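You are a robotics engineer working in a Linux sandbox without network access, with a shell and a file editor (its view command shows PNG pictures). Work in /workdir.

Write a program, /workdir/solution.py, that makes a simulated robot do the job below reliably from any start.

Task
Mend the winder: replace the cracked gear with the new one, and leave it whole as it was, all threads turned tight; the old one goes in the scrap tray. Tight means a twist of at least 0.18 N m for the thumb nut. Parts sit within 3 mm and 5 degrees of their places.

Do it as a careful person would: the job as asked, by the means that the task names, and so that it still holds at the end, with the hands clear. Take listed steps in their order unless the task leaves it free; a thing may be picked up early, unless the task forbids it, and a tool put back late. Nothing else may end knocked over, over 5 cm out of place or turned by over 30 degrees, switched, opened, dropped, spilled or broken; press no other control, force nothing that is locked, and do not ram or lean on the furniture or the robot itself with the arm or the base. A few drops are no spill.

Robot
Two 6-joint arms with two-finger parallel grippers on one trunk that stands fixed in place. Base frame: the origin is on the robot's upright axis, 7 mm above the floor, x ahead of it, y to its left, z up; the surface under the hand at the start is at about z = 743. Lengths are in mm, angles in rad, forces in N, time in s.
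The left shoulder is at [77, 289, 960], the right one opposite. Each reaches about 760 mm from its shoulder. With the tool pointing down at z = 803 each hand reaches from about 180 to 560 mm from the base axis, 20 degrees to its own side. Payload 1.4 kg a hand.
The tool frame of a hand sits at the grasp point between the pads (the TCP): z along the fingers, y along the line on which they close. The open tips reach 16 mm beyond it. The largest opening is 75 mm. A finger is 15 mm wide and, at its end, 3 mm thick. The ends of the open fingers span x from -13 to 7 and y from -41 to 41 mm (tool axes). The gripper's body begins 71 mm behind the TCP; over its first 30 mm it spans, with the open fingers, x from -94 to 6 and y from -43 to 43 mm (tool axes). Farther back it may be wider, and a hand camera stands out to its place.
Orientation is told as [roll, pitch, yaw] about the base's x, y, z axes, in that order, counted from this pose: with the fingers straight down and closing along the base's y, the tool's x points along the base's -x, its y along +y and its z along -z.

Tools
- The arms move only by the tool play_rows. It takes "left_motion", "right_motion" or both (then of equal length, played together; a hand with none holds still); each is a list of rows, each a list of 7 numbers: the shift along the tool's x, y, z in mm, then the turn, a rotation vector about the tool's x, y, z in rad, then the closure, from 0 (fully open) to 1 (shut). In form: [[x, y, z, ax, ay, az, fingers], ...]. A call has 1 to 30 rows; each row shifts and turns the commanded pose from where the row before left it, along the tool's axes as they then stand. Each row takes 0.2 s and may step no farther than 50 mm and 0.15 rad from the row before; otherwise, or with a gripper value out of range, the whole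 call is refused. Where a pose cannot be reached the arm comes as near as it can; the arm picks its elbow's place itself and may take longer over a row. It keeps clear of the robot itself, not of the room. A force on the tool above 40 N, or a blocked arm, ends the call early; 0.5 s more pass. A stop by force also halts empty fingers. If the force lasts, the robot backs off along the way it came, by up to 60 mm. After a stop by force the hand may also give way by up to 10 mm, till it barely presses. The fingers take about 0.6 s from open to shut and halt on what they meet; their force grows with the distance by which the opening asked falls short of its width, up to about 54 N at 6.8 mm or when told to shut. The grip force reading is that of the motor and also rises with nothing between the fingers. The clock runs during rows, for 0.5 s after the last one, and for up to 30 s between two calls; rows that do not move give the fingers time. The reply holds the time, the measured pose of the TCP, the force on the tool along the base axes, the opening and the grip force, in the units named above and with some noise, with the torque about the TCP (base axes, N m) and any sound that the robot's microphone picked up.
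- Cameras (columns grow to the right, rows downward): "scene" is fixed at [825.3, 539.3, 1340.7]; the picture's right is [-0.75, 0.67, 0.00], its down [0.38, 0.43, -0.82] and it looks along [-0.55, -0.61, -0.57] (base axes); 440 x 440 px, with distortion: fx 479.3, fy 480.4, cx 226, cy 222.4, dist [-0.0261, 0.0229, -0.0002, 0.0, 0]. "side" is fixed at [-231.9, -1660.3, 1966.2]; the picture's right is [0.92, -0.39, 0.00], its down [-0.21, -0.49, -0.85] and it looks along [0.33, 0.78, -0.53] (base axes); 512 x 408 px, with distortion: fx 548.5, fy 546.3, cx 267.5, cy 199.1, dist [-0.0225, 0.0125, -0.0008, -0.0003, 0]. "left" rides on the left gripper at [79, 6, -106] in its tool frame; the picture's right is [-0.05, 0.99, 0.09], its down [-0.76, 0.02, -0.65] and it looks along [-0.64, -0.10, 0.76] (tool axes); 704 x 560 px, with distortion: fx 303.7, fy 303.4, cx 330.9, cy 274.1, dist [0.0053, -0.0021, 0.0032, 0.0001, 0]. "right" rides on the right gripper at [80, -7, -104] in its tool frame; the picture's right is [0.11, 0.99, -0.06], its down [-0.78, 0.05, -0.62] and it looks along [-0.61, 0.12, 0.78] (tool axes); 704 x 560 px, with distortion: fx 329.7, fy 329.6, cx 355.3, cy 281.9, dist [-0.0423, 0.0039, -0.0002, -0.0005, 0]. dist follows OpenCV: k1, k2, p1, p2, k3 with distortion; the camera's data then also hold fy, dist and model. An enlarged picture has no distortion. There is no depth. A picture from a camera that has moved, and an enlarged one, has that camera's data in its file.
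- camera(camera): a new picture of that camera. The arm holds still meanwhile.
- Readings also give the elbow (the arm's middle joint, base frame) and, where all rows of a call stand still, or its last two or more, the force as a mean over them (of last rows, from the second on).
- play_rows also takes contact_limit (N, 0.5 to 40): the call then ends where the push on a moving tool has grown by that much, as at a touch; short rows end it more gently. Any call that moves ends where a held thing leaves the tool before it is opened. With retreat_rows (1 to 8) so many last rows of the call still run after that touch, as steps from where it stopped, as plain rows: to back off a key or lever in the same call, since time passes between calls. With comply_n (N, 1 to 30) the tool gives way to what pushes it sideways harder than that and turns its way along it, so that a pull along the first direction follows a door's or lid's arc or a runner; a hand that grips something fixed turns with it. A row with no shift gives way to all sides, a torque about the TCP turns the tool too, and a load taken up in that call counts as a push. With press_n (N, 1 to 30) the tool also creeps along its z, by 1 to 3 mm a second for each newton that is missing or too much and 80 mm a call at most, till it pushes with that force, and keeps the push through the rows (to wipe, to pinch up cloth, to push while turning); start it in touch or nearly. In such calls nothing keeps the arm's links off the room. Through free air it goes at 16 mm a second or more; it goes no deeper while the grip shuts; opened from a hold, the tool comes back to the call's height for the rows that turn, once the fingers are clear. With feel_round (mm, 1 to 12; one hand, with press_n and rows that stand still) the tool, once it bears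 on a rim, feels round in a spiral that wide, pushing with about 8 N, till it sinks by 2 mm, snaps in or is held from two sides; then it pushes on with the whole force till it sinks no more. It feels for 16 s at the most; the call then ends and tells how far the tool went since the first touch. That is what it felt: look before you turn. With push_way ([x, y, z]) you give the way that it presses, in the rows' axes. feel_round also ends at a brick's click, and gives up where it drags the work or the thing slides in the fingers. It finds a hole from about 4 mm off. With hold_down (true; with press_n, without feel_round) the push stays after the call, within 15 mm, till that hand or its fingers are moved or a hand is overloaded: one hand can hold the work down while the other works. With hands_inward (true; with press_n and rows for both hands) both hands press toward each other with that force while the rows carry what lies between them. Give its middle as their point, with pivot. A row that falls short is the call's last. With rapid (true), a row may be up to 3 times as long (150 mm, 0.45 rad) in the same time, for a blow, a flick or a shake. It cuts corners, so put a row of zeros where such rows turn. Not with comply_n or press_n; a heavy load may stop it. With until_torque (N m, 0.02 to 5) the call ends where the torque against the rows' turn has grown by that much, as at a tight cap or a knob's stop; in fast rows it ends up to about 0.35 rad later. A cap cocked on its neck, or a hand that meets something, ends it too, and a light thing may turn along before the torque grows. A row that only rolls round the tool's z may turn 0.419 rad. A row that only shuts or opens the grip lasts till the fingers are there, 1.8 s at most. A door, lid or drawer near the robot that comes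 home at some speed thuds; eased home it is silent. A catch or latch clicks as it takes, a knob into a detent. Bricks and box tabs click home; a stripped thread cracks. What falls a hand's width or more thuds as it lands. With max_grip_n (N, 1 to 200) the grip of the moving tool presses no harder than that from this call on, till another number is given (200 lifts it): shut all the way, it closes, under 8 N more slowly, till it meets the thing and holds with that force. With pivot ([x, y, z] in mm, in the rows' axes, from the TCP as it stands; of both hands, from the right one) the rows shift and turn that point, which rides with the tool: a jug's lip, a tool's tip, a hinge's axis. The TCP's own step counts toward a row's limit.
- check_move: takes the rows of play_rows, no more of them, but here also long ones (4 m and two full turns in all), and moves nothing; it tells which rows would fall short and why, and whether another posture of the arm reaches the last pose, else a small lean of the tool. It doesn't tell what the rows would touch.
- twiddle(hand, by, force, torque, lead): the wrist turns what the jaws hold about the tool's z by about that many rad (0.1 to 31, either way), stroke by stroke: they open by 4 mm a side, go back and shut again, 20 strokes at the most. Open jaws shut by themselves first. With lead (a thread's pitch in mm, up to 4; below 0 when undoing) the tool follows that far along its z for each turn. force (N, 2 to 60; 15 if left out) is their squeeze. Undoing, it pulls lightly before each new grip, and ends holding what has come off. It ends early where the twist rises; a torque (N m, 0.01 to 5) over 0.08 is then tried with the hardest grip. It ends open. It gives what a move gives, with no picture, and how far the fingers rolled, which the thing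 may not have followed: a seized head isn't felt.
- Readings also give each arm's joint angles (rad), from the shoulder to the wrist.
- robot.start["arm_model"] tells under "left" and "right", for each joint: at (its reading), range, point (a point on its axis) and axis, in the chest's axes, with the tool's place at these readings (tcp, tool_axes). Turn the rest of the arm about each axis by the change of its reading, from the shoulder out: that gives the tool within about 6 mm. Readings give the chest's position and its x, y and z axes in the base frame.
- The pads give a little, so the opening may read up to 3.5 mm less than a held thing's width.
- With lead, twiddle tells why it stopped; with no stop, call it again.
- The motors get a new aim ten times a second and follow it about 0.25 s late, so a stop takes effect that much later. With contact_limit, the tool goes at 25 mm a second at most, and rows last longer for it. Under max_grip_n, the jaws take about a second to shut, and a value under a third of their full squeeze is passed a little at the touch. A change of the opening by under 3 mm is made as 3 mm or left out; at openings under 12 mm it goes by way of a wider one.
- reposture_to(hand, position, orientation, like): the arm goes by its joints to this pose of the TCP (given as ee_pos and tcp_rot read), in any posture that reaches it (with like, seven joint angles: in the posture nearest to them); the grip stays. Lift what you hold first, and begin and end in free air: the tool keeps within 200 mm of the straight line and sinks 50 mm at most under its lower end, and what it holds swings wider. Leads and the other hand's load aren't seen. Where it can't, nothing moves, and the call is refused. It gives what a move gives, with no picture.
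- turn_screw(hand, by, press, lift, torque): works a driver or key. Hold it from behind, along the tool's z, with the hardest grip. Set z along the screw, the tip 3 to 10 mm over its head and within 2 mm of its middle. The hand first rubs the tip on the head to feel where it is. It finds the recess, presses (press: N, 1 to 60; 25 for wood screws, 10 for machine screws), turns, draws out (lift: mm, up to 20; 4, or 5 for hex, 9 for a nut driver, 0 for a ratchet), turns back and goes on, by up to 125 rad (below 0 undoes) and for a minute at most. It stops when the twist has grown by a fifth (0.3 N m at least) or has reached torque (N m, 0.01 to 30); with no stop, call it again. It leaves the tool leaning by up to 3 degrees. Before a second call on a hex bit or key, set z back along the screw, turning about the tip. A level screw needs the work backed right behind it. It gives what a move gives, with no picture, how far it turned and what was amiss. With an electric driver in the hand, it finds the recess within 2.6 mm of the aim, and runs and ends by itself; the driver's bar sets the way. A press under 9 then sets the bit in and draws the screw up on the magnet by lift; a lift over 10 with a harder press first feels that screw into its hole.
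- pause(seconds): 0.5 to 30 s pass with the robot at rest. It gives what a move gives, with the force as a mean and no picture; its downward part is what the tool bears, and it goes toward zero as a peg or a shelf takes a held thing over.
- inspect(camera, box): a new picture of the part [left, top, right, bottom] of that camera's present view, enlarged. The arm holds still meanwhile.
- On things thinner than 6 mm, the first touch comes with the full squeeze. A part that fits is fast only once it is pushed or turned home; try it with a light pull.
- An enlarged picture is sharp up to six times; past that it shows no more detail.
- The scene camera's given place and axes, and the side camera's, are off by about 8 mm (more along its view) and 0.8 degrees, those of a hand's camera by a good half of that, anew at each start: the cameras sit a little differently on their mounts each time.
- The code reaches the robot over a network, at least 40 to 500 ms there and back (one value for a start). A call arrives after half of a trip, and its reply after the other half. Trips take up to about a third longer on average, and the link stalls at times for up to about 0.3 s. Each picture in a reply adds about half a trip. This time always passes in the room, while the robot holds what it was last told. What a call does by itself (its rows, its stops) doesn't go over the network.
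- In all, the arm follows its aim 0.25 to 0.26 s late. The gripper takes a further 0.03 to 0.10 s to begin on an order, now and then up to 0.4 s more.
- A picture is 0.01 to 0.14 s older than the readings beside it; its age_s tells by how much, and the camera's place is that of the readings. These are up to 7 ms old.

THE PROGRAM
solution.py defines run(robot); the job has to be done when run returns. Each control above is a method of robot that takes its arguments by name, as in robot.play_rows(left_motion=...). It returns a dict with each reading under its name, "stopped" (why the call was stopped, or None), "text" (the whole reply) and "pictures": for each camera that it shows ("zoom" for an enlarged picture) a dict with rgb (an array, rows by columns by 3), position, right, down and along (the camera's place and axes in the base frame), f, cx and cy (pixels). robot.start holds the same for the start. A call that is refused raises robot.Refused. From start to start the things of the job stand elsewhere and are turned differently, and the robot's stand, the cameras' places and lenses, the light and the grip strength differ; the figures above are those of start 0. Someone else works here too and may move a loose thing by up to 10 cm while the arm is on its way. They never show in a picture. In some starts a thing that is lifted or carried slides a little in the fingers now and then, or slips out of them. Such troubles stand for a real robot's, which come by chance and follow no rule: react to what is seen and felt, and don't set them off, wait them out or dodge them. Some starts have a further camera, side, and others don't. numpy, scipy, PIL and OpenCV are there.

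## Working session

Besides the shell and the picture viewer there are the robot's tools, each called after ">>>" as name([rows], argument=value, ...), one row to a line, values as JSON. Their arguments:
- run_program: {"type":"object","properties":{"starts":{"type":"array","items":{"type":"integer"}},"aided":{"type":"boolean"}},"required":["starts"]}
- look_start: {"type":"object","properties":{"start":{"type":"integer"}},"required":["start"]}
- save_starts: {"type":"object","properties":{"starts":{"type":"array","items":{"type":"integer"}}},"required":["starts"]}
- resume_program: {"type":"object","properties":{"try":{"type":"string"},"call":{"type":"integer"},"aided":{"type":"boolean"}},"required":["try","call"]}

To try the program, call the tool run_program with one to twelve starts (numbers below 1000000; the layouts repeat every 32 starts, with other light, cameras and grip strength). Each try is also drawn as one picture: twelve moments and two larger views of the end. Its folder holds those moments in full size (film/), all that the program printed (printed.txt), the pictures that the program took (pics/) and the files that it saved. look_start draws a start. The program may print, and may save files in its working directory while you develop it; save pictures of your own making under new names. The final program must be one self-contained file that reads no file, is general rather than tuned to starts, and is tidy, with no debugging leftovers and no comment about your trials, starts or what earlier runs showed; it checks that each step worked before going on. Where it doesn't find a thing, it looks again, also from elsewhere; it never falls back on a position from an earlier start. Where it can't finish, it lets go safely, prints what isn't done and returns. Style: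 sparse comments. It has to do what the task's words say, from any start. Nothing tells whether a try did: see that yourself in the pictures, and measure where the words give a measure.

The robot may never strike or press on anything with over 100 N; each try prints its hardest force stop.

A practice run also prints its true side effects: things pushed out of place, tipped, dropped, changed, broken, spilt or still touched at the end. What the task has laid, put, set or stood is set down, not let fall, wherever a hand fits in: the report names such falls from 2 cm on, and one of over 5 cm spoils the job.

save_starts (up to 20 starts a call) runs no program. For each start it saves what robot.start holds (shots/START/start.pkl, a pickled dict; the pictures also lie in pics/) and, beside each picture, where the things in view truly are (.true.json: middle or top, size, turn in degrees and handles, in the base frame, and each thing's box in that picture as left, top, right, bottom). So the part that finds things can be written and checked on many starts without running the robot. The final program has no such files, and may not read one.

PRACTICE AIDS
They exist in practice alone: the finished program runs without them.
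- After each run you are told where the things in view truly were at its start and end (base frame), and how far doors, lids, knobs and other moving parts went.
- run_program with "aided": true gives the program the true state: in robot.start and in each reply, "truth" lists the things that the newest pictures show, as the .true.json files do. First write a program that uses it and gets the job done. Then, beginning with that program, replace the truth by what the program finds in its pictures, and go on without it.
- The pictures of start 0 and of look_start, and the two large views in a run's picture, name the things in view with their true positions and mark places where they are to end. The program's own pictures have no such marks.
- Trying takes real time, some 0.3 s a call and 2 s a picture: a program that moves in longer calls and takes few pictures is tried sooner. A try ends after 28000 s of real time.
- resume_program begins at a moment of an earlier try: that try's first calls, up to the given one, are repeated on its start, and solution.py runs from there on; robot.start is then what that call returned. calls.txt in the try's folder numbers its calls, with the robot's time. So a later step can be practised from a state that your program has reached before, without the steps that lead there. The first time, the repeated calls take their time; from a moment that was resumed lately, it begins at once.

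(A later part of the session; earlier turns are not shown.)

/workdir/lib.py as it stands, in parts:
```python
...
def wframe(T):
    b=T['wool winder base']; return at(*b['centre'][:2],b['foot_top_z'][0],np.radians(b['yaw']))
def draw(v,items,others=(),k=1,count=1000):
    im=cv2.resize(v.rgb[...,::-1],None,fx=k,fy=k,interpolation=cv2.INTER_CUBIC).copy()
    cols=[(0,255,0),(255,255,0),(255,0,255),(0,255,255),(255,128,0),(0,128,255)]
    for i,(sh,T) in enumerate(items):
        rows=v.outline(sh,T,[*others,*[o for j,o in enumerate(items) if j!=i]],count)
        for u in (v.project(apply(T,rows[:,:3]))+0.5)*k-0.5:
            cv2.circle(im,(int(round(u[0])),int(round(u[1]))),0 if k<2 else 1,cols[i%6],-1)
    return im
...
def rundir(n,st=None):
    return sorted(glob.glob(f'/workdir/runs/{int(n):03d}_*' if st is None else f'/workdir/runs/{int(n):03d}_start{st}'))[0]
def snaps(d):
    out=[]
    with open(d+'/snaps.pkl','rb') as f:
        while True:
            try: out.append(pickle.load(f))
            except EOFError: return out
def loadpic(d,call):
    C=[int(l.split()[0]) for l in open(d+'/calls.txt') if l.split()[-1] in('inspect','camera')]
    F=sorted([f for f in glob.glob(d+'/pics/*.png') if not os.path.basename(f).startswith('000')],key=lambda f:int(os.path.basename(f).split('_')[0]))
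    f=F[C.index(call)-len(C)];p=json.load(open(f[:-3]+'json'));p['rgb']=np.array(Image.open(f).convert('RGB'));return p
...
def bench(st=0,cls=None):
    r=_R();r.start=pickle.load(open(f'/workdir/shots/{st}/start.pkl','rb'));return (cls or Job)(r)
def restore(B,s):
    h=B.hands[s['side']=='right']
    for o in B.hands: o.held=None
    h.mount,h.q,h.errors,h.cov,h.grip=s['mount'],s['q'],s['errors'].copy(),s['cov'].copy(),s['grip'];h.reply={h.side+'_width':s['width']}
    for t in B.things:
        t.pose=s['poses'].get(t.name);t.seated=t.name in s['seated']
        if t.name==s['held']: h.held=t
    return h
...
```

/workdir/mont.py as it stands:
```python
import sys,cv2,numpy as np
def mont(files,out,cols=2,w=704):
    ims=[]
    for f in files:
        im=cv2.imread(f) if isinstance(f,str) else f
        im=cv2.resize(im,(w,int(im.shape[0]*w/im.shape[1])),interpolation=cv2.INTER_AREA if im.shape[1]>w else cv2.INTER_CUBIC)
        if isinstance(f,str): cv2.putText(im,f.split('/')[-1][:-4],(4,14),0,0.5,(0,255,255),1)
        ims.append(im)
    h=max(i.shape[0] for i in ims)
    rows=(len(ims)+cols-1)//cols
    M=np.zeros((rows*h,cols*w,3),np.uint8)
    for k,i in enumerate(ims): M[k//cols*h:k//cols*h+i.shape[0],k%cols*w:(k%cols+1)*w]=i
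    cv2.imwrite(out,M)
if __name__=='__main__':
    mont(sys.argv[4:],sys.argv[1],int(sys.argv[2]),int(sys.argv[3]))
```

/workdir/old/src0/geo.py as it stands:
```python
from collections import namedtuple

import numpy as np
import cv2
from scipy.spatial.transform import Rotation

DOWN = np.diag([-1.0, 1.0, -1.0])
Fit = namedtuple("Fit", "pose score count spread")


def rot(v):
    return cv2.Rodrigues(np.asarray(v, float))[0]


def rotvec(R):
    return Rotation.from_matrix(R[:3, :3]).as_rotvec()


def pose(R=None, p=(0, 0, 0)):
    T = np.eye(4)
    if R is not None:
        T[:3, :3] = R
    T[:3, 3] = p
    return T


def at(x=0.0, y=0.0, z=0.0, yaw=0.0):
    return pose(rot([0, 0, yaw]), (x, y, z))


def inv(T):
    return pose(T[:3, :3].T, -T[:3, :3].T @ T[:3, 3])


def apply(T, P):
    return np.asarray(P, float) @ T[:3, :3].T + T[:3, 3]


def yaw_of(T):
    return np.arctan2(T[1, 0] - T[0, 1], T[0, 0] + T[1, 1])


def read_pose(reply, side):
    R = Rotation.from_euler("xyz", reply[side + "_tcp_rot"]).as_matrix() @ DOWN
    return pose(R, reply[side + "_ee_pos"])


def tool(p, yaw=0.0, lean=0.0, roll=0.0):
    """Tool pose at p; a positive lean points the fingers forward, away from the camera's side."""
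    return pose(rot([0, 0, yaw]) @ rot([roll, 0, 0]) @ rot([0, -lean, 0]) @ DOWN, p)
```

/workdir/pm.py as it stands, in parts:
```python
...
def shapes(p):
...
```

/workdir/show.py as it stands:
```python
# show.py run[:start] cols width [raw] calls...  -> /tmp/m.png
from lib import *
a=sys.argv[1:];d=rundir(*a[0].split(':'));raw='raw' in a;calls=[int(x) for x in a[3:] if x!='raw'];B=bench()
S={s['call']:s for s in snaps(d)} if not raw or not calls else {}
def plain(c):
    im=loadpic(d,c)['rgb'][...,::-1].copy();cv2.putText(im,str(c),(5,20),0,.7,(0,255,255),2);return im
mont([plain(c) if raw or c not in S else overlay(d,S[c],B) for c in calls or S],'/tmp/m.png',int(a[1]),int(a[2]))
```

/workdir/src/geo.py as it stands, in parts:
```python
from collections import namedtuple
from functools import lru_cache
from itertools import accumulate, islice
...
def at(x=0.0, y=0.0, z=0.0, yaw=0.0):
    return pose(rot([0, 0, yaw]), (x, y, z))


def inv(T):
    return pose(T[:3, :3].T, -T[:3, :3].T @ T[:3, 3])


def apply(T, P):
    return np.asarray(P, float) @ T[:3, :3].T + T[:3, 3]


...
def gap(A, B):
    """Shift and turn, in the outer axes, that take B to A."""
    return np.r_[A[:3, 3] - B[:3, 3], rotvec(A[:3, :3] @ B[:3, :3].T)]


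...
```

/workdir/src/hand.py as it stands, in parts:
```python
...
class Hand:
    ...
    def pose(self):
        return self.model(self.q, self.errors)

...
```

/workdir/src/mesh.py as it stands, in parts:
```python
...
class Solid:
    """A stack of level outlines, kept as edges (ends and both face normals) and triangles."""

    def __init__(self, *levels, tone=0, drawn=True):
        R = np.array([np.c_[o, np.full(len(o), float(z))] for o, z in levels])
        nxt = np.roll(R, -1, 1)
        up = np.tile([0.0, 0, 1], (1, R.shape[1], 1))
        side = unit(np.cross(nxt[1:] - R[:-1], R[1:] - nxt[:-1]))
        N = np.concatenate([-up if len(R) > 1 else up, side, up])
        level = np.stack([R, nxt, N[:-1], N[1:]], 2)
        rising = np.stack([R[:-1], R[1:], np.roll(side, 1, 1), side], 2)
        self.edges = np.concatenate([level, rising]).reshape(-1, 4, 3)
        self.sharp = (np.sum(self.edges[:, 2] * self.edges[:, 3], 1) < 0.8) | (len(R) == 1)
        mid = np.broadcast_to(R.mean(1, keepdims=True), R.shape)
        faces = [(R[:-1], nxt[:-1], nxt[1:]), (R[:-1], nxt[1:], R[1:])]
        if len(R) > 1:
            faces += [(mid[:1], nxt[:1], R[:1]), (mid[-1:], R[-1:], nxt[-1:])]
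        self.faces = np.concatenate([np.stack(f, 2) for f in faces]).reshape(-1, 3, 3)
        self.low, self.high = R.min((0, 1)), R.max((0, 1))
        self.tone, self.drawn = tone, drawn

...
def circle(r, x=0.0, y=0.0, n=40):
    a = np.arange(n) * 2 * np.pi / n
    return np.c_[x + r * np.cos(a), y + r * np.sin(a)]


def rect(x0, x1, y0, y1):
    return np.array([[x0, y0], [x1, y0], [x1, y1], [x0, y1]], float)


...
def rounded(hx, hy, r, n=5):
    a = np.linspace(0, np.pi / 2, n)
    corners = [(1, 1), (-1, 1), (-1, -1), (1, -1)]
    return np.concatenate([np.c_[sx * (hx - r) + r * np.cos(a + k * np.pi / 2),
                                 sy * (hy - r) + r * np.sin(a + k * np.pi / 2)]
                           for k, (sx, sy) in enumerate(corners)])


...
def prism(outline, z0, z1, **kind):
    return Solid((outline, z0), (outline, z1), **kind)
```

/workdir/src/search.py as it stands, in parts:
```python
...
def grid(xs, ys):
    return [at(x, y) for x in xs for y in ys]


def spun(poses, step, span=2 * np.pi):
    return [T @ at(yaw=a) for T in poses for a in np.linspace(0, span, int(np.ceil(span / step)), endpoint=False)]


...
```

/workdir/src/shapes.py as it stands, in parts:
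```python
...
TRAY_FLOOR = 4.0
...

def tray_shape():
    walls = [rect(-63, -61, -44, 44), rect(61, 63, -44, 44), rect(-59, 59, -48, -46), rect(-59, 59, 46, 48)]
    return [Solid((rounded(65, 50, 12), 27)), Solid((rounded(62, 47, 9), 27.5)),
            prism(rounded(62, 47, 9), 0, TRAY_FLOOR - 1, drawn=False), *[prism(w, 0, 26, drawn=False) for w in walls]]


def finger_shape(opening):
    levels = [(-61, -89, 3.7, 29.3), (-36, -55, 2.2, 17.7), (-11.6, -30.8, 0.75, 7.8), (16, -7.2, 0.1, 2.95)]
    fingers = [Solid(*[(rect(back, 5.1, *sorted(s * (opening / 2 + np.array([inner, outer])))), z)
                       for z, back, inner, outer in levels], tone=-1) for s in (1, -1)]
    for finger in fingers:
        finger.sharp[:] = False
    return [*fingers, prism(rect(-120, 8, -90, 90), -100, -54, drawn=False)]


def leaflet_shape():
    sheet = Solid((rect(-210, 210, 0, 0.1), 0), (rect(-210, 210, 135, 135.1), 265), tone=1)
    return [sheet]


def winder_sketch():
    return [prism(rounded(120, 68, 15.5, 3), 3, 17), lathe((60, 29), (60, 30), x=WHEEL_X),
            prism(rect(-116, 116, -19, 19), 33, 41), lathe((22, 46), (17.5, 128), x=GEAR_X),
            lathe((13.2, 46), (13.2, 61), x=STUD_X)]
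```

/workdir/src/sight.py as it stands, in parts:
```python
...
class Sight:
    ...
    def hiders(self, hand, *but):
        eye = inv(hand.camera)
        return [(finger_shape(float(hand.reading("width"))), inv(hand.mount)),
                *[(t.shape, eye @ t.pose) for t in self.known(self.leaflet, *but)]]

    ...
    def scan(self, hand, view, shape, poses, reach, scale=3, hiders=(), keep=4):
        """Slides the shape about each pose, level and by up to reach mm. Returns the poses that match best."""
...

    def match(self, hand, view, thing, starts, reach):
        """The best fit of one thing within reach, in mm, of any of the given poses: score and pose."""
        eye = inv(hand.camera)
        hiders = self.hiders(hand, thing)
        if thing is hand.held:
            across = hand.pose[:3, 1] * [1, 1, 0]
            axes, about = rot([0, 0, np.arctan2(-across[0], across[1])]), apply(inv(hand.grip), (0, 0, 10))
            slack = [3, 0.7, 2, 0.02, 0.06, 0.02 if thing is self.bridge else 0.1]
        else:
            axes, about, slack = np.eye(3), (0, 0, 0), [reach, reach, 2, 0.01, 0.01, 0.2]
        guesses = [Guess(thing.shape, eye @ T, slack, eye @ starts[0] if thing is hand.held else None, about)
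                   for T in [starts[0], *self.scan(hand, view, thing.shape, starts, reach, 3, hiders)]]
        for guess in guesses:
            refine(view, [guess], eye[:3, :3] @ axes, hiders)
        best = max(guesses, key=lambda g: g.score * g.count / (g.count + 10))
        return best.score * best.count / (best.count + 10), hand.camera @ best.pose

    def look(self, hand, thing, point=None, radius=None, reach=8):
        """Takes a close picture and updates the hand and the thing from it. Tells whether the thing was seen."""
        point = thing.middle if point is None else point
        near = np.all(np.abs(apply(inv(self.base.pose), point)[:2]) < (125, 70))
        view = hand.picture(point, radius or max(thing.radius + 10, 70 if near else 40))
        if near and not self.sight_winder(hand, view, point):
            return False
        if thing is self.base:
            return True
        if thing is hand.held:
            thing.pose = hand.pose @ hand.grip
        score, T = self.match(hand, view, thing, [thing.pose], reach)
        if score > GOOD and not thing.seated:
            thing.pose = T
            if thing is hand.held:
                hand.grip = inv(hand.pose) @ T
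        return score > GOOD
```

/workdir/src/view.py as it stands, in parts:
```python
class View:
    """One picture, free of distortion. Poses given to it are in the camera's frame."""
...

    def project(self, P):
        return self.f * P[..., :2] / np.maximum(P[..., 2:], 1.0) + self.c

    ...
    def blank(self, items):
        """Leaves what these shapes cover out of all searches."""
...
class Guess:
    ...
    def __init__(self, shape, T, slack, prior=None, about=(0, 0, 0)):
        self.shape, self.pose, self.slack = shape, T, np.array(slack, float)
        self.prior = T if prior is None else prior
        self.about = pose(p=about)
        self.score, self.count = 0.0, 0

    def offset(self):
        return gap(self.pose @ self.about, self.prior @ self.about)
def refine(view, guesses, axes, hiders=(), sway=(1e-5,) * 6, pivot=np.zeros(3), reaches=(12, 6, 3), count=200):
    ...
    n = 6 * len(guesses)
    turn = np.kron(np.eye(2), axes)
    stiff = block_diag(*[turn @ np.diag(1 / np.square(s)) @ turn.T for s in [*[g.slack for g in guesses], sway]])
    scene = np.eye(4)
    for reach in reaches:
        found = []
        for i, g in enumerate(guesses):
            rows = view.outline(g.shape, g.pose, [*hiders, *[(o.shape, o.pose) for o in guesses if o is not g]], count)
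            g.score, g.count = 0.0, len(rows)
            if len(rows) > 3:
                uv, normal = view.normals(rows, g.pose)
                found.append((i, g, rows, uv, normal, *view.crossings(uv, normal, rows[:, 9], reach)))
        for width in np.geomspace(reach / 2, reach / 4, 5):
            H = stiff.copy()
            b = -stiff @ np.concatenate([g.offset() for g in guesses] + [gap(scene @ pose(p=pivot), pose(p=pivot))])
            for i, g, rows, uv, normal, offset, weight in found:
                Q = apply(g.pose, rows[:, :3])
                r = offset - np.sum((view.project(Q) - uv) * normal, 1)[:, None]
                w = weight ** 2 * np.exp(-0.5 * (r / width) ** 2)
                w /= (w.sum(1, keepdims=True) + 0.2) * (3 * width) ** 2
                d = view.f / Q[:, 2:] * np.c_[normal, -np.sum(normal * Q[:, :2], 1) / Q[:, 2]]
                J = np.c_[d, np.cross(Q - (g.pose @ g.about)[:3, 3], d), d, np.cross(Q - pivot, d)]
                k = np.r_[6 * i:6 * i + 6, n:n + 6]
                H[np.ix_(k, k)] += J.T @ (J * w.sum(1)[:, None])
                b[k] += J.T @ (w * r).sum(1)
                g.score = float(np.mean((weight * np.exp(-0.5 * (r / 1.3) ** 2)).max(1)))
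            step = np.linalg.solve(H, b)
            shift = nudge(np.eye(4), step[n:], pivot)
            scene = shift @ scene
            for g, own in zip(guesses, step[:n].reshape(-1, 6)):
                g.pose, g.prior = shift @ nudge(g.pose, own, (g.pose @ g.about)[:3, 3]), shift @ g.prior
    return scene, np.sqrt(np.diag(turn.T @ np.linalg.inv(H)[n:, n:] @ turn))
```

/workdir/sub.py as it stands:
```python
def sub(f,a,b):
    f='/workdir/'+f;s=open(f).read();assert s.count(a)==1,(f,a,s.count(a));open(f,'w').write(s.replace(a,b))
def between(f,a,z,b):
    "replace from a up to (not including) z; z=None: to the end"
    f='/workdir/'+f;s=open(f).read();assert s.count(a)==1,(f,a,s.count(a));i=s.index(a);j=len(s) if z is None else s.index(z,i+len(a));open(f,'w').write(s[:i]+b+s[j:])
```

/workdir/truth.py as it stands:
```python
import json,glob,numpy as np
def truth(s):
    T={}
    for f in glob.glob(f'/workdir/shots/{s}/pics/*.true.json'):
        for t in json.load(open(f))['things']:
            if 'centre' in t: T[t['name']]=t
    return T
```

View /tmp/m.png

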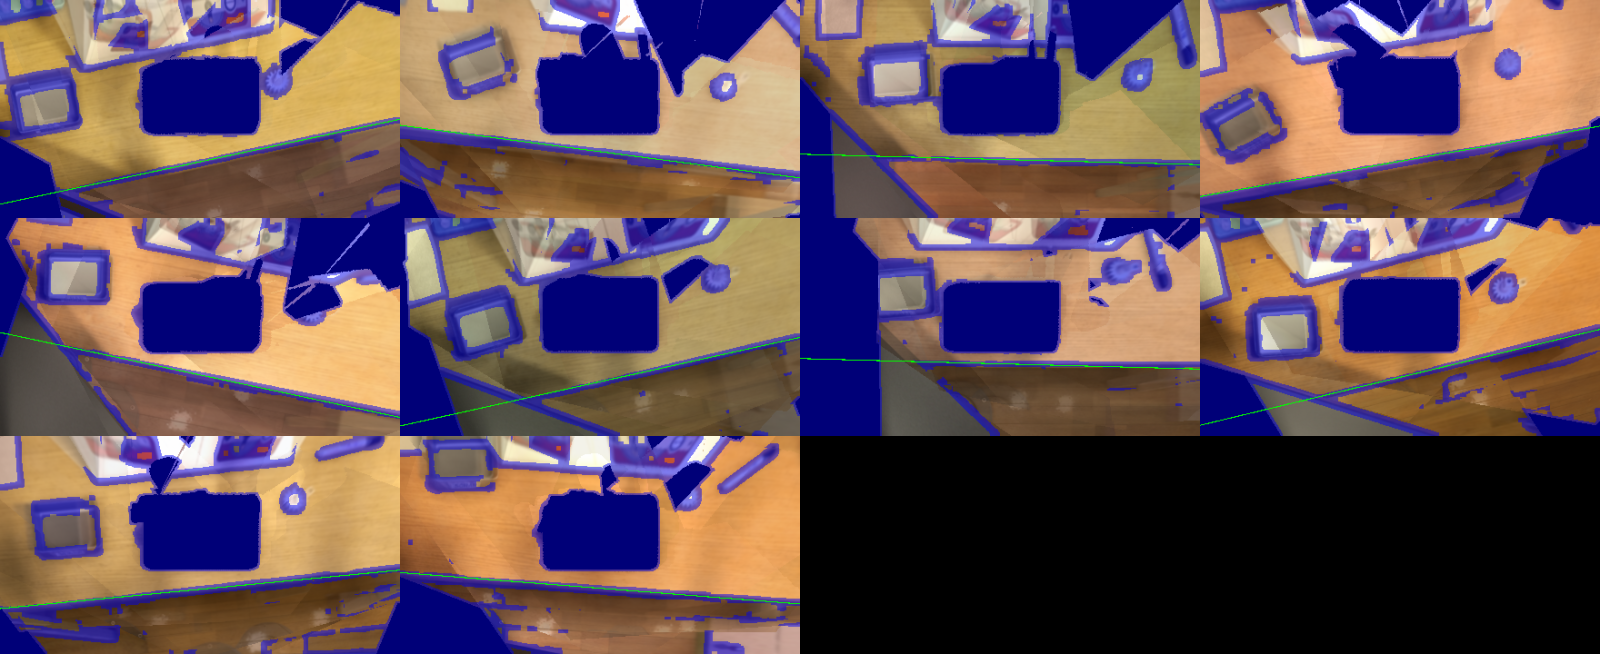

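```bash
cd /workdir && cat > exp/t_hunt.py <<'E'
from lib import *
what=sys.argv[1]
for st in map(int,sys.argv[2:]):
    d=rundir(15,st);B=bench(st);T=truth(st);Wt=wframe(T);out=[];t0=time.time()
    for s in snaps(d):
        if s['tag'] not in('wide','tile'):continue
        if s['tag']=='tile' and what!='new':continue
        h=restore(B,s);v=View(loadpic(d,s['call']));v.blank(B.hiders(h));W=B.base.pose;th=getattr(B,what)
        t=T.get(th.name) or dict(centre=[0,0],yaw=0,foot_top_z=[0]);G=W@inv(Wt)@at(*t['centre'][:2],t['foot_top_z'][0],np.radians(t['yaw']))
        if what=='leaflet':
            G=G@at(y=-97);poses=[W@P@at(yaw=a) for P in grid((-100,0,100),(100,180,260)) for a in np.linspace(-.48,.48,17)];reach=65;sc=3
        elif what=='tray':
            poses=spun([W@P for P in grid(range(-400,401,100),(-100,0,100,200))],.2,np.pi);reach=60;sc=3
        else:
            poses=spun([W@P for P in grid(range(-400,401,100),(-100,0,100,200))],.15,np.pi/7);reach=60;sc=3 if s['tag']=='tile' else 1.5
        C=B.scan(h,v,th.shape,poses,reach,sc)
        R=[B.match(h,v,th,[c],12) for c in C];R.sort(key=lambda r:-r[0])
        e=lambda r:np.linalg.norm(gap(r[1],G)[:2])
        ok=[r for r in R if e(r)<25];bad=[r for r in R if e(r)>=25]
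        out.append(f"{h.side[0]}{s['tag'][0]} "+(f"{ok[0][0]:.2f}({e(ok[0]):2.0f})" if ok else '   --   ')+(f"/{bad[0][0]:.2f}({e(bad[0]):3.0f})" if bad else '/   --    '))
    print('%2d'%st,' | '.join(out),round(time.time()-t0),flush=True)
E
for w in tray leaflet new; do echo $w; (./py exp/t_hunt.py $w 1 3 4 5 7 > /tmp/o1 &  ./py exp/t_hunt.py $w 10 12 13 14 15 > /tmp/o2; wait); cat /tmp/o1 /tmp/o2; done
```

```text
tray
 1 lw    --   /0.61(232) | rw    --   /0.61(218) | lw 0.37(15)/0.90(245) | rw    --   /0.47(411) 4
 3 lw 0.56(16)/0.54( 28) | rw 0.63( 1)/0.62( 30) | lw 0.59(18)/0.34(141) | rw 0.64( 4)/0.51( 29) 4
 4 lw 0.82( 1)/0.41(130) | rw    --   /0.41(278) | lw 0.77( 1)/0.38(133) | rw    --   /0.46(288) 4
 5 lw 0.71( 5)/0.60( 29) | rw 0.73( 4)/0.45(160) | lw 0.81( 3)/0.64(279) | rw 0.67( 6)/0.59( 53) 4
 7 lw 0.56(10)/0.33(176) | rw 0.55(18)/0.48(299) | lw 0.76( 1)/0.33(218) | rw    --   /0.57(287) 4
10 lw    --   /0.62(236) | rw    --   /0.50(223) | lw 0.72( 1)/0.31(133) | rw    --   /0.49(228) 4
12 lw 0.46(19)/0.53(656) | rw    --   /0.48(414) | lw 0.31(21)/0.52( 64) | rw 0.79( 2)/0.60(367) 3
13 lw 0.53( 6)/0.59(264) | rw 0.90( 2)/0.52(262) | lw    --   /0.57(259) | rw    --   /0.68(396) 4
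14 lw 0.74( 2)/0.47(760) | rw 0.72( 1)/0.36(184) | lw 0.81( 1)/0.40(281) | rw 0.72( 2)/0.64(176) 4
15 lw 0.77( 2)/0.57( 72) | rw 0.71( 1)/0.62( 35) | lw    --   /0.54( 25) | rw 0.71( 2)/0.50(137) 4
leaflet
 1 lw 0.87( 4)/0.42( 55) | rw 0.87( 7)/0.49(221) | lw    --   /0.36(150) | rw 0.90( 7)/0.36( 36) 2
 3 lw    --   /0.36(678) | rw    --   /0.29(669) | lw    --   /0.48(874) | rw    --   /0.77(666) 1
 4 lw 0.86(13)/0.82( 28) | rw 0.40(15)/0.60(187) | lw 0.85(19)/0.82( 55) | rw    --   /0.61(169) 2
 5 lw 0.79( 8)/0.20( 48) | rw 0.82( 4)/0.34( 34) | lw 0.89( 4)/0.43( 37) | rw 0.76( 5)/   --     1
 7 lw 0.87( 4)/0.18( 31) | rw 0.49(22)/0.72(210) | lw 0.86(12)/0.82( 52) | rw    --   /0.48(134) 1
10 lw 0.93( 4)/0.82(149) | rw 0.90( 5)/0.76(159) | lw 0.42(22)/0.85(157) | rw    --   /0.75(169) 2
12 lw 0.74( 7)/0.78( 49) | rw 0.91( 5)/0.46(136) | lw 0.25(22)/0.38(144) | rw 0.87( 6)/0.42(165) 2
13 lw 0.92( 4)/0.29( 38) | rw 0.46(18)/0.55(184) | lw 0.88( 9)/0.85( 28) | rw 0.84( 6)/0.80( 61) 2
14 lw 0.79( 3)/0.50( 52) | rw 0.83( 2)/0.20( 48) | lw 0.85( 3)/0.62( 76) | rw 0.82( 7)/   --     1
15 lw 0.81( 3)/   --     | rw 0.78( 5)/0.41( 33) | lw 0.86( 7)/0.70( 62) | rw 0.83( 6)/0.38( 27) 1
new
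 1 lw    --   /0.27(602) | rw    --   /0.27(546) | lw    --   /0.24(286) | lt    --   /0.14(553) | rw 0.49( 1)/0.23(187) | rt 0.56( 0)/0.20(228) 2
 3 lw    --   /0.20(602) | rw    --   /0.21(502) | lw    --   /0.28(218) | lt    --   /0.14(464) | rw 0.38( 0)/0.22(413) | rt 0.49( 0)/0.13(203) 2
 4 lw    --   /0.22(464) | rw 0.28( 1)/0.20(556) | lw    --   /0.20(593) | lt    --   /0.15(494) | rw 0.42( 1)/0.21(217) | rt 0.69( 1)/0.20(211) 2
 5 lw 0.32( 4)/0.19(542) | rw 0.42( 3)/0.24(624) | lw    --   /0.24(575) | lt    --   /0.16(499) | rw 0.49( 3)/0.22(209) | rt 0.57( 3)/0.20(216) 3
 7 lw    --   /0.26(165) | rw    --   /0.20(419) | lw    --   /0.24(217) | lt    --   /0.14(459) | rw    --   /0.21(290) | rt 0.56( 0)/0.37(259) 2
10 lw    --   /0.28(574) | rw    --   /0.21(406) | lw    --   /0.26(654) | lt    --   /0.14(608) | rw    --   /0.21(349) | rt 0.63( 1)/0.14(207) 2
12 lw    --   /0.20(429) | rw    --   /0.22(111) | lw    --   /0.20(347) | lt    --   /0.19(414) | rw    --   /0.24(139) | rt    --   /0.20(145) 2
13 lw    --   /0.30(554) | rw    --   /0.27(554) | lw    --   /0.23(558) | lt    --   /0.16(514) | rw    --   /0.25(405) | rt    --   /0.19(155) 3
14 lw    --   /0.23(190) | rw 0.23( 2)/0.21(549) | lw    --   /0.20(182) | lt    --   /0.17(424) | rw    --   /0.33(506) | rt 0.51( 2)/0.14(146) 2
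15 lw    --   /0.25(434) | rw    --   /0.24(402) | lw    --   /0.25(261) | lt    --   /0.20(433) | rw    --   /0.22(422) | rt    --   /0.24(141) 3
```

```bash
cd /workdir && cat > /tmp/a.py <<'E'
from lib import *
ims=[]
for st in [1,3,5,10,13,14]:
    d=rundir(15,st);B=bench(st);T=truth(st);Wt=wframe(T)
    s=[s for s in snaps(d) if s['tag']=='tile'][0];h=restore(B,s);v=View(loadpic(d,s['call']));t=T['scrap tray']
    G=B.base.pose@inv(Wt)@at(*t['centre'][:2],t['foot_top_z'][0],np.radians(t['yaw']))
    ims.append(draw(v,[(B.tray.shape+[Solid((rounded(65,50,12),0))],inv(h.camera)@G)],count=100))
mont(ims,'/tmp/m.png',3,560)
E
./py /tmp/a.py
```

```text
(no output)
```

View /tmp/m.png

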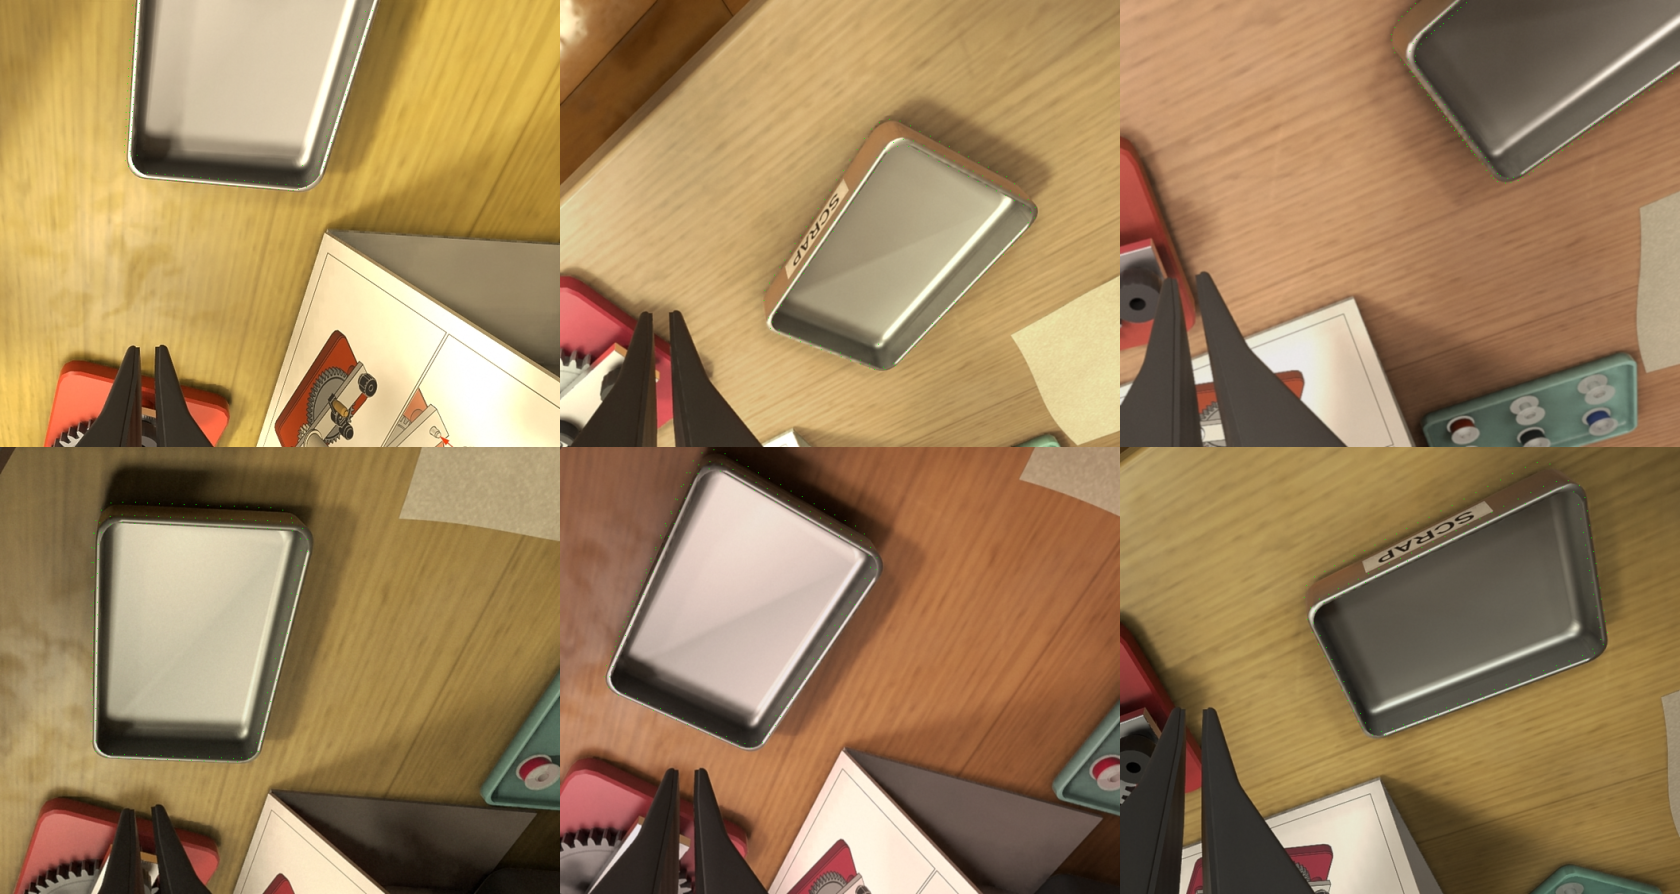

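```bash
cd /workdir && ./py - <<'E'
from sub import *
sub('src/view.py','''        self.score, self.count = 0.0, 0

''','''        self.score, self.count, self.sides = 0.0, 0, np.zeros((2, 8))

    def rate(self, hits, uv, normal):
        outward = normal * np.sign(np.sum(normal * (uv - uv.mean(0)), 1, keepdims=True))
        facing = np.maximum(outward @ circle(1, n=8).T, 0) ** 2
        self.score, self.sides = float(hits.mean()), np.array([hits @ facing, facing.sum(0)])

    def weakest(self, unseen):
        """The score of the side that fits worst; a side out of sight counts as given."""
        return float(np.min((self.sides[0] + 3 * unseen * self.score) / (self.sides[1] + 3)))

''')
sub('src/view.py','''g.score = float(np.mean((weight * np.exp(-0.5 * (r / 1.3) ** 2)).max(1)))''','''g.rate((weight * np.exp(-0.5 * (r / 1.3) ** 2)).max(1), uv, normal)''')
sub('src/view.py','''g.score, g.count = 0.0, len(rows)''','''g.score, g.count, g.sides = 0.0, len(rows), np.zeros((2, 8))''')
between('src/sight.py','''        best = max(guesses, key=lambda g: g.score * g.count''','''
    def look''','''        scores = [np.sqrt(g.score * g.weakest(unseen)) * g.count / (g.count + 10) for g in guesses]
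        return max(scores), hand.camera @ guesses[np.argmax(scores)].pose
''')
sub('src/sight.py','def match(self, hand, view, thing, starts, reach):','def match(self, hand, view, thing, starts, reach, unseen=1.0):')
sub('exp/t_hunt.py','grid(range(-400,401,100),(-100,0,100,200))],.2,np.pi);reach=60','grid(range(-420,421,60),range(-120,201,60))],.14,np.pi);reach=40')
sub('exp/t_hunt.py','[c],12)','[c],12,.5*(what=="leaflet"))')
sub('exp/t_hunt.py'," and what!='new':continue"," and what=='leaflet':continue")
sub('exp/t_hunt.py',"reach=40;sc=3","reach=40;sc=3+2*(s['tag']=='tile')")
E
for w in tray leaflet; do echo $w; (./py exp/t_hunt.py $w 1 3 4 5 7 > /tmp/o1 &  ./py exp/t_hunt.py $w 10 12 13 14 15 > /tmp/o2; wait); cat /tmp/o1 /tmp/o2; done
```

```text
tray
 1 lw    --   /0.47(232) | rw 0.64( 2)/0.46(218) | lw 0.30(12)/0.27(141) | lt 0.05( 7)/0.19(121) | rw    --   /0.28(488) | rt    --   /0.15(625) 13
 3 lw 0.29(16)/0.49( 29) | rw 0.59( 0)/0.54( 30) | lw 0.70( 1)/0.06(168) | lt 0.62( 2)/0.04(173) | rw    --   /0.47( 38) | rt    --   /0.09(354) 14
 4 lw 0.48( 4)/0.09(197) | rw 0.68( 1)/0.17(114) | lw 0.42(24)/0.10(133) | lt    --   /0.26( 26) | rw    --   /0.27(288) | rt    --   /0.33(358) 13
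 5 lw 0.64( 5)/0.49( 29) | rw 0.61( 4)/0.35( 25) | lw 0.69( 4)/0.52(279) | lt 0.12( 1)/0.16(128) | rw 0.00( 6)/0.14( 44) | rt    --   /0.32(576) 15
 7 lw 0.62( 2)/   --     | rw 0.40(18)/0.23(299) | lw 0.42(18)/0.15( 26) | lt 0.68( 1)/0.21( 27) | rw    --   /0.45(287) | rt    --   /0.46(445) 14
10 lw 0.53( 4)/0.52(236) | rw    --   /0.38(223) | lw 0.57( 2)/0.18(133) | lt 0.34(19)/0.11(185) | rw    --   /0.37(243) | rt    --   /0.34(556) 13
12 lw 0.06(19)/0.25(656) | rw 0.72( 1)/0.29(234) | lw 0.26( 3)/0.45(121) | lt 0.53( 1)/0.20(118) | rw 0.45( 2)/0.29( 40) | rt    --   /0.33(538) 13
13 lw 0.79( 2)/0.45(264) | rw 0.53(18)/0.35(240) | lw 0.70( 2)/0.15(176) | lt 0.62( 1)/0.24(178) | rw    --   /0.49(395) | rt    --   /0.00(543) 13
14 lw 0.65( 2)/0.08(219) | rw 0.63( 0)/0.16(112) | lw 0.70( 1)/0.00(204) | lt 0.37(15)/0.28(106) | rw 0.45( 2)/0.50( 38) | rt    --   /0.32(514) 15
15 lw 0.72( 2)/0.14(121) | rw 0.59( 1)/0.49( 35) | lw 0.77( 1)/0.40( 26) | lt 0.36(19)/0.40(305) | rw 0.56( 2)/0.36( 31) | rt    --   /0.02(409) 15
leaflet
 1 lw 0.62( 4)/0.16( 48) | rw 0.61( 7)/0.35(221) | lw    --   /0.25(150) | rw 0.64( 7)/0.25( 36) 2
 3 lw    --   /0.26(678) | rw    --   /0.10(669) | lw    --   /0.26(874) | rw    --   /0.55(666) 2
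 4 lw 0.61(13)/0.49( 28) | rw 0.13(15)/0.51(158) | lw 0.60(19)/0.41( 28) | rw    --   /0.43(169) 2
 5 lw 0.56( 8)/0.14( 48) | rw 0.58( 4)/0.25( 34) | lw 0.64( 4)/0.10( 37) | rw 0.54( 5)/   --     2
 7 lw 0.67( 4)/0.13( 31) | rw 0.19(22)/0.51(210) | lw 0.61(12)/0.37( 52) | rw    --   /0.39(178) 2
10 lw 0.70( 4)/0.51(149) | rw 0.63( 5)/0.69(159) | lw 0.30(22)/0.48(157) | rw    --   /0.53(169) 2
12 lw 0.55( 7)/0.40( 43) | rw 0.65( 5)/0.30(136) | lw 0.15(22)/0.27(144) | rw 0.62( 6)/0.30(165) 2
13 lw 0.65( 4)/0.19( 38) | rw 0.14(18)/0.39(184) | lw 0.62( 9)/0.42( 28) | rw 0.59( 6)/0.47( 61) 2
14 lw 0.56( 3)/0.12( 52) | rw 0.58( 2)/0.10( 48) | lw 0.60( 3)/0.33( 76) | rw 0.58( 7)/   --     2
15 lw 0.57( 3)/0.19( 35) | rw 0.46( 4)/0.26( 33) | lw 0.61( 7)/0.47( 62) | rw 0.59( 6)/0.26(175) 2
```

```bash
cd /workdir && cat > /tmp/a.py <<'E'
from lib import *
ims=[]
sh=[Solid((rounded(63,48,9),1),(rounded(65,50,10),27),(rounded(62.5,47.5,8),27.3),(rounded(60,45,6),6))]
for st in [3,10,14,15]:
    d=rundir(15,st);B=bench(st);T=truth(st);Wt=wframe(T)
    s=[s for s in snaps(d) if s['tag']=='tile'][0];h=restore(B,s);v=View(loadpic(d,s['call']));t=T['scrap tray']
    G=B.base.pose@inv(Wt)@at(*t['centre'][:2],t['foot_top_z'][0],np.radians(t['yaw']))
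    B.tray.shape=sh;sc,G=B.match(h,v,B.tray,[G],8,0);print(sc)
    im=draw(v,[(sh,inv(h.camera)@G)],count=150,k=2);c=(v.project(apply(inv(h.camera)@G,(0,0,15)))*2).astype(int)
    ims.append(cv2.getRectSubPix(im,(800,800),tuple(map(float,c))))
mont(ims,'/tmp/m.png',2,640)
E
./py /tmp/a.py
```

```text
0.3668925752438681
0.6292688421420168
0.6259317276828205
0.4699036761585279
```

View /tmp/m.png

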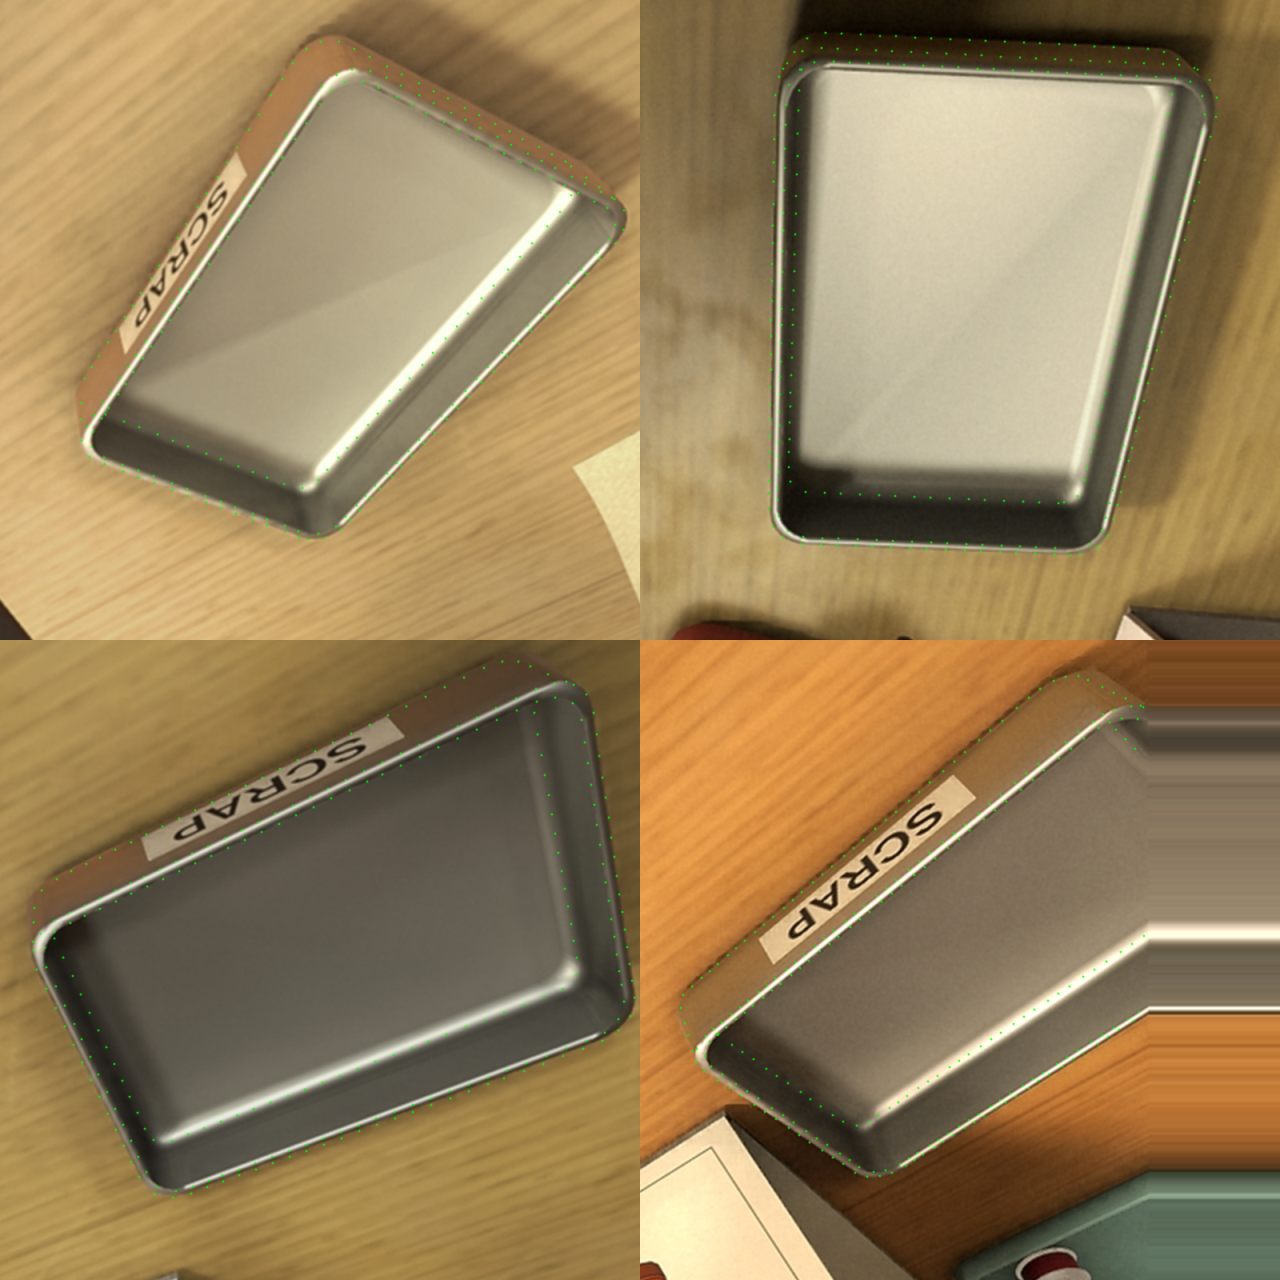

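```bash
cd /workdir && ./py - <<'E'
from sub import *
between('src/shapes.py','def tray_shape','def finger_shape','''def tray_shape():
    rim = prism(rounded(64.5, 49.5, 10), 27, 27.2, tone=-1, creased=False)
    rim.faces = rim.faces[:0]
    walls = [rect(-63, -61, -44, 44), rect(61, 63, -44, 44), rect(-59, 59, -48, -46), rect(-59, 59, 46, 48)]
    return [rim, prism(rounded(62, 47, 9), 0, TRAY_FLOOR - 1, drawn=False), *[prism(w, 0, 26, drawn=False) for w in walls]]


''')
sub('src/shapes.py','''tone=-1) for s in (1, -1)]
    for finger in fingers:
        finger.sharp[:] = False
''','''tone=-1, creased=False) for s in (1, -1)]
''')
between('src/shapes.py','def leaflet_shape','def winder_sketch','''def leaflet_shape():
    card = Solid((rect(-210, 210, 0, 193), 0), (rect(-210, 210, 135, 136), 265), tone=-1, creased=False)
    card.faces = card.faces[:0]
    return [card, *[prism(rect(-210, 210, y, 193), 0, 2 * y + 20, drawn=False) for y in range(0, 130, 10)]]


''')
sub('src/mesh.py','tone=0, drawn=True):','tone=0, drawn=True, creased=True):')
sub('src/mesh.py','< 0.8) | (len(R) == 1)','< 0.8) & creased | (len(R) == 1)')
sub('src/view.py','''    def project(self, P):''','''    def warmth(self):
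        """The same view with wood bright and all that is grey or white dark, whatever the shading."""
        twin, (red, _, blue) = copy(self), np.moveaxis(self.smooth, 2, 0)
        twin.smooth, twin.maps = np.dstack([80 + 300 * (red - blue) / (red + blue + 20)] * 3), {}
        return twin

    def project(self, P):''')
sub('src/geo.py','from functools','from copy import copy\nfrom functools')
sub('exp/t_hunt.py',"W=B.base.pose;","W=B.base.pose;v=v if what=='new' else v.warmth();")
E
for w in tray leaflet; do echo $w; (./py exp/t_hunt.py $w 1 3 4 5 7 > /tmp/o1 &  ./py exp/t_hunt.py $w 10 12 13 14 15 > /tmp/o2; wait); cat /tmp/o1 /tmp/o2; done
```

```text
tray
 1 lw 0.87( 1)/0.41(232) | rw 0.07(20)/0.37(219) | lw 0.25( 1)/0.05(182) | lt 0.24(19)/0.07(182) | rw    --   /0.14(428) | rt    --   /0.00(490) 11
 3 lw 0.69( 1)/0.04(223) | rw 0.59( 3)/   --     | lw 0.83( 1)/0.03(168) | lt 0.87( 1)/0.00(172) | rw 0.44( 3)/0.05(161) | rt    --   /0.06(656) 11
 4 lw 0.85( 1)/0.02(139) | rw 0.56( 2)/0.09(179) | lw 0.88( 2)/0.10(175) | lt 0.89( 1)/0.30(203) | rw    --   /0.05(167) | rt    --   /0.16(357) 11
 5 lw 0.71( 4)/   --     | rw 0.66( 4)/   --     | lw 0.82( 3)/0.39(283) | lt 0.18( 2)/0.00(186) | rw 0.00(22)/   --     | rt    --   /0.52(578) 12
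 7 lw 0.87( 1)/0.00(201) | rw 0.19(16)/0.22(230) | lw 0.90( 1)/0.03(221) | lt 0.00(20)/0.00(223) | rw    --   /0.24(457) | rt    --   /0.23(434) 11
10 lw    --   /0.38(241) | rw 0.50( 2)/0.32(227) | lw 0.88( 1)/0.00(122) | lt 0.88( 2)/0.16(186) | rw    --   /0.21(226) | rt    --   /0.00(553) 11
12 lw 0.12( 1)/0.16(179) | rw 0.67( 2)/0.14(404) | lw 0.38( 0)/0.03(164) | lt 0.85( 1)/0.02(164) | rw 0.36( 2)/0.17(364) | rt    --   /0.22(537) 11
13 lw 0.89( 1)/0.42(263) | rw 0.53( 3)/0.21(233) | lw 0.89( 2)/0.26(178) | lt 0.86( 2)/0.05(181) | rw    --   /0.17(236) | rt    --   /0.02(541) 12
14 lw 0.83( 1)/0.09(197) | rw 0.71( 2)/0.06(188) | lw 0.88( 1)/0.01(118) | lt 0.88( 2)/0.11( 97) | rw 0.36( 3)/0.16(175) | rt    --   /0.10(628) 12
15 lw 0.79( 3)/0.19( 66) | rw 0.56( 3)/0.09(110) | lw 0.85( 2)/0.13( 70) | lt 0.20(16)/0.01(135) | rw 0.35(19)/0.20(119) | rt    --   /0.03(586) 12
leaflet
 1 lw 0.32( 2)/0.34( 31) | rw 0.71( 8)/0.64( 48) | lw    --   /0.24(123) | rw 0.15(23)/0.34(164) 2
 3 lw    --   /0.30(588) | rw    --   /0.25(669) | lw    --   /0.48(790) | rw    --   /0.57(665) 2
 4 lw 0.27(21)/0.27( 53) | rw    --   /0.58( 88) | lw 0.09( 3)/0.20(167) | rw    --   /0.80(159) 2
 5 lw 0.44(19)/0.45( 41) | rw 0.53( 8)/0.38( 71) | lw 0.62( 4)/0.56( 29) | rw 0.59( 5)/0.48( 36) 2
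 7 lw    --   /0.34( 42) | rw 0.63( 3)/0.61(176) | lw 0.42( 4)/0.23(167) | rw    --   /0.85( 61) 2
10 lw 0.29(24)/0.24( 26) | rw    --   /0.62(137) | lw 0.17( 2)/0.12(120) | rw    --   /0.72(117) 2
12 lw 0.53( 3)/0.30(199) | rw 0.55(25)/0.57( 28) | lw    --   /0.24(200) | rw 0.52(25)/0.61( 36) 2
13 lw 0.46( 3)/0.65( 97) | rw 0.61( 3)/0.66( 77) | lw 0.21( 3)/0.25(175) | rw 0.71(20)/0.71( 60) 2
14 lw 0.60(15)/0.54( 42) | rw 0.58( 4)/0.38( 37) | lw 0.52( 2)/0.22(163) | rw 0.55( 9)/0.32(186) 2
15 lw 0.58( 4)/0.49(210) | rw 0.60( 4)/0.22( 98) | lw 0.37( 4)/0.19(194) | rw 0.70( 6)/0.64( 60) 2
```

```bash
cd /workdir && for r in 010 011 012; do grep -E "LOOK|CHECK" runs/${r}_start0/log.txt | cut -c1-70 | tail -22; echo; done 2>&1 | grep -E "crack|CHECK|winder"
```

```text
[185] CHECKPOINT nut parked 525
[201] CHECKPOINT bridge parked 556
[203] LOOK left cracked gear True W 0.75 [ 0.6  0.4 -0.7  0.2 -0.2 -0.
[205] LOOK left cracked gear True W 0.72 [ 0.3  0.4  0.2  0.   0.1 -0.
[207] LOOK left cracked gear True W 0.73 [ 0.2  0.3 -0.5  0.   0.1 -0.
[211] LOOK left cracked gear True W 0.81 [-0.3 -0.4 -0.1 -0.  -0.2 -0.
[213] LOOK left cracked gear True  M 0.57 [ 0.2  0.   0.2 -0.1 -0.8  0
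[218] LOOK left cracked gear True  M 0.62 [ 0.7  1.1  0.1  0.3 -0.1 -0
[218] CHECKPOINT scrapped 592
[222] LOOK right winder True W 0.70 [-1.2  1.1 -0.4  0.1  0.1 -0.5]  [
[225] LOOK right winder True W 0.66 [ 0.8 -1.2  0.1  0.1  0.2 -0.8]  [
[226] CHECKPOINT end 603
```

```bash
cd /workdir && ./py show.py 10 3 520 203 207 211 218 222 225
```

```text
(no output)
```

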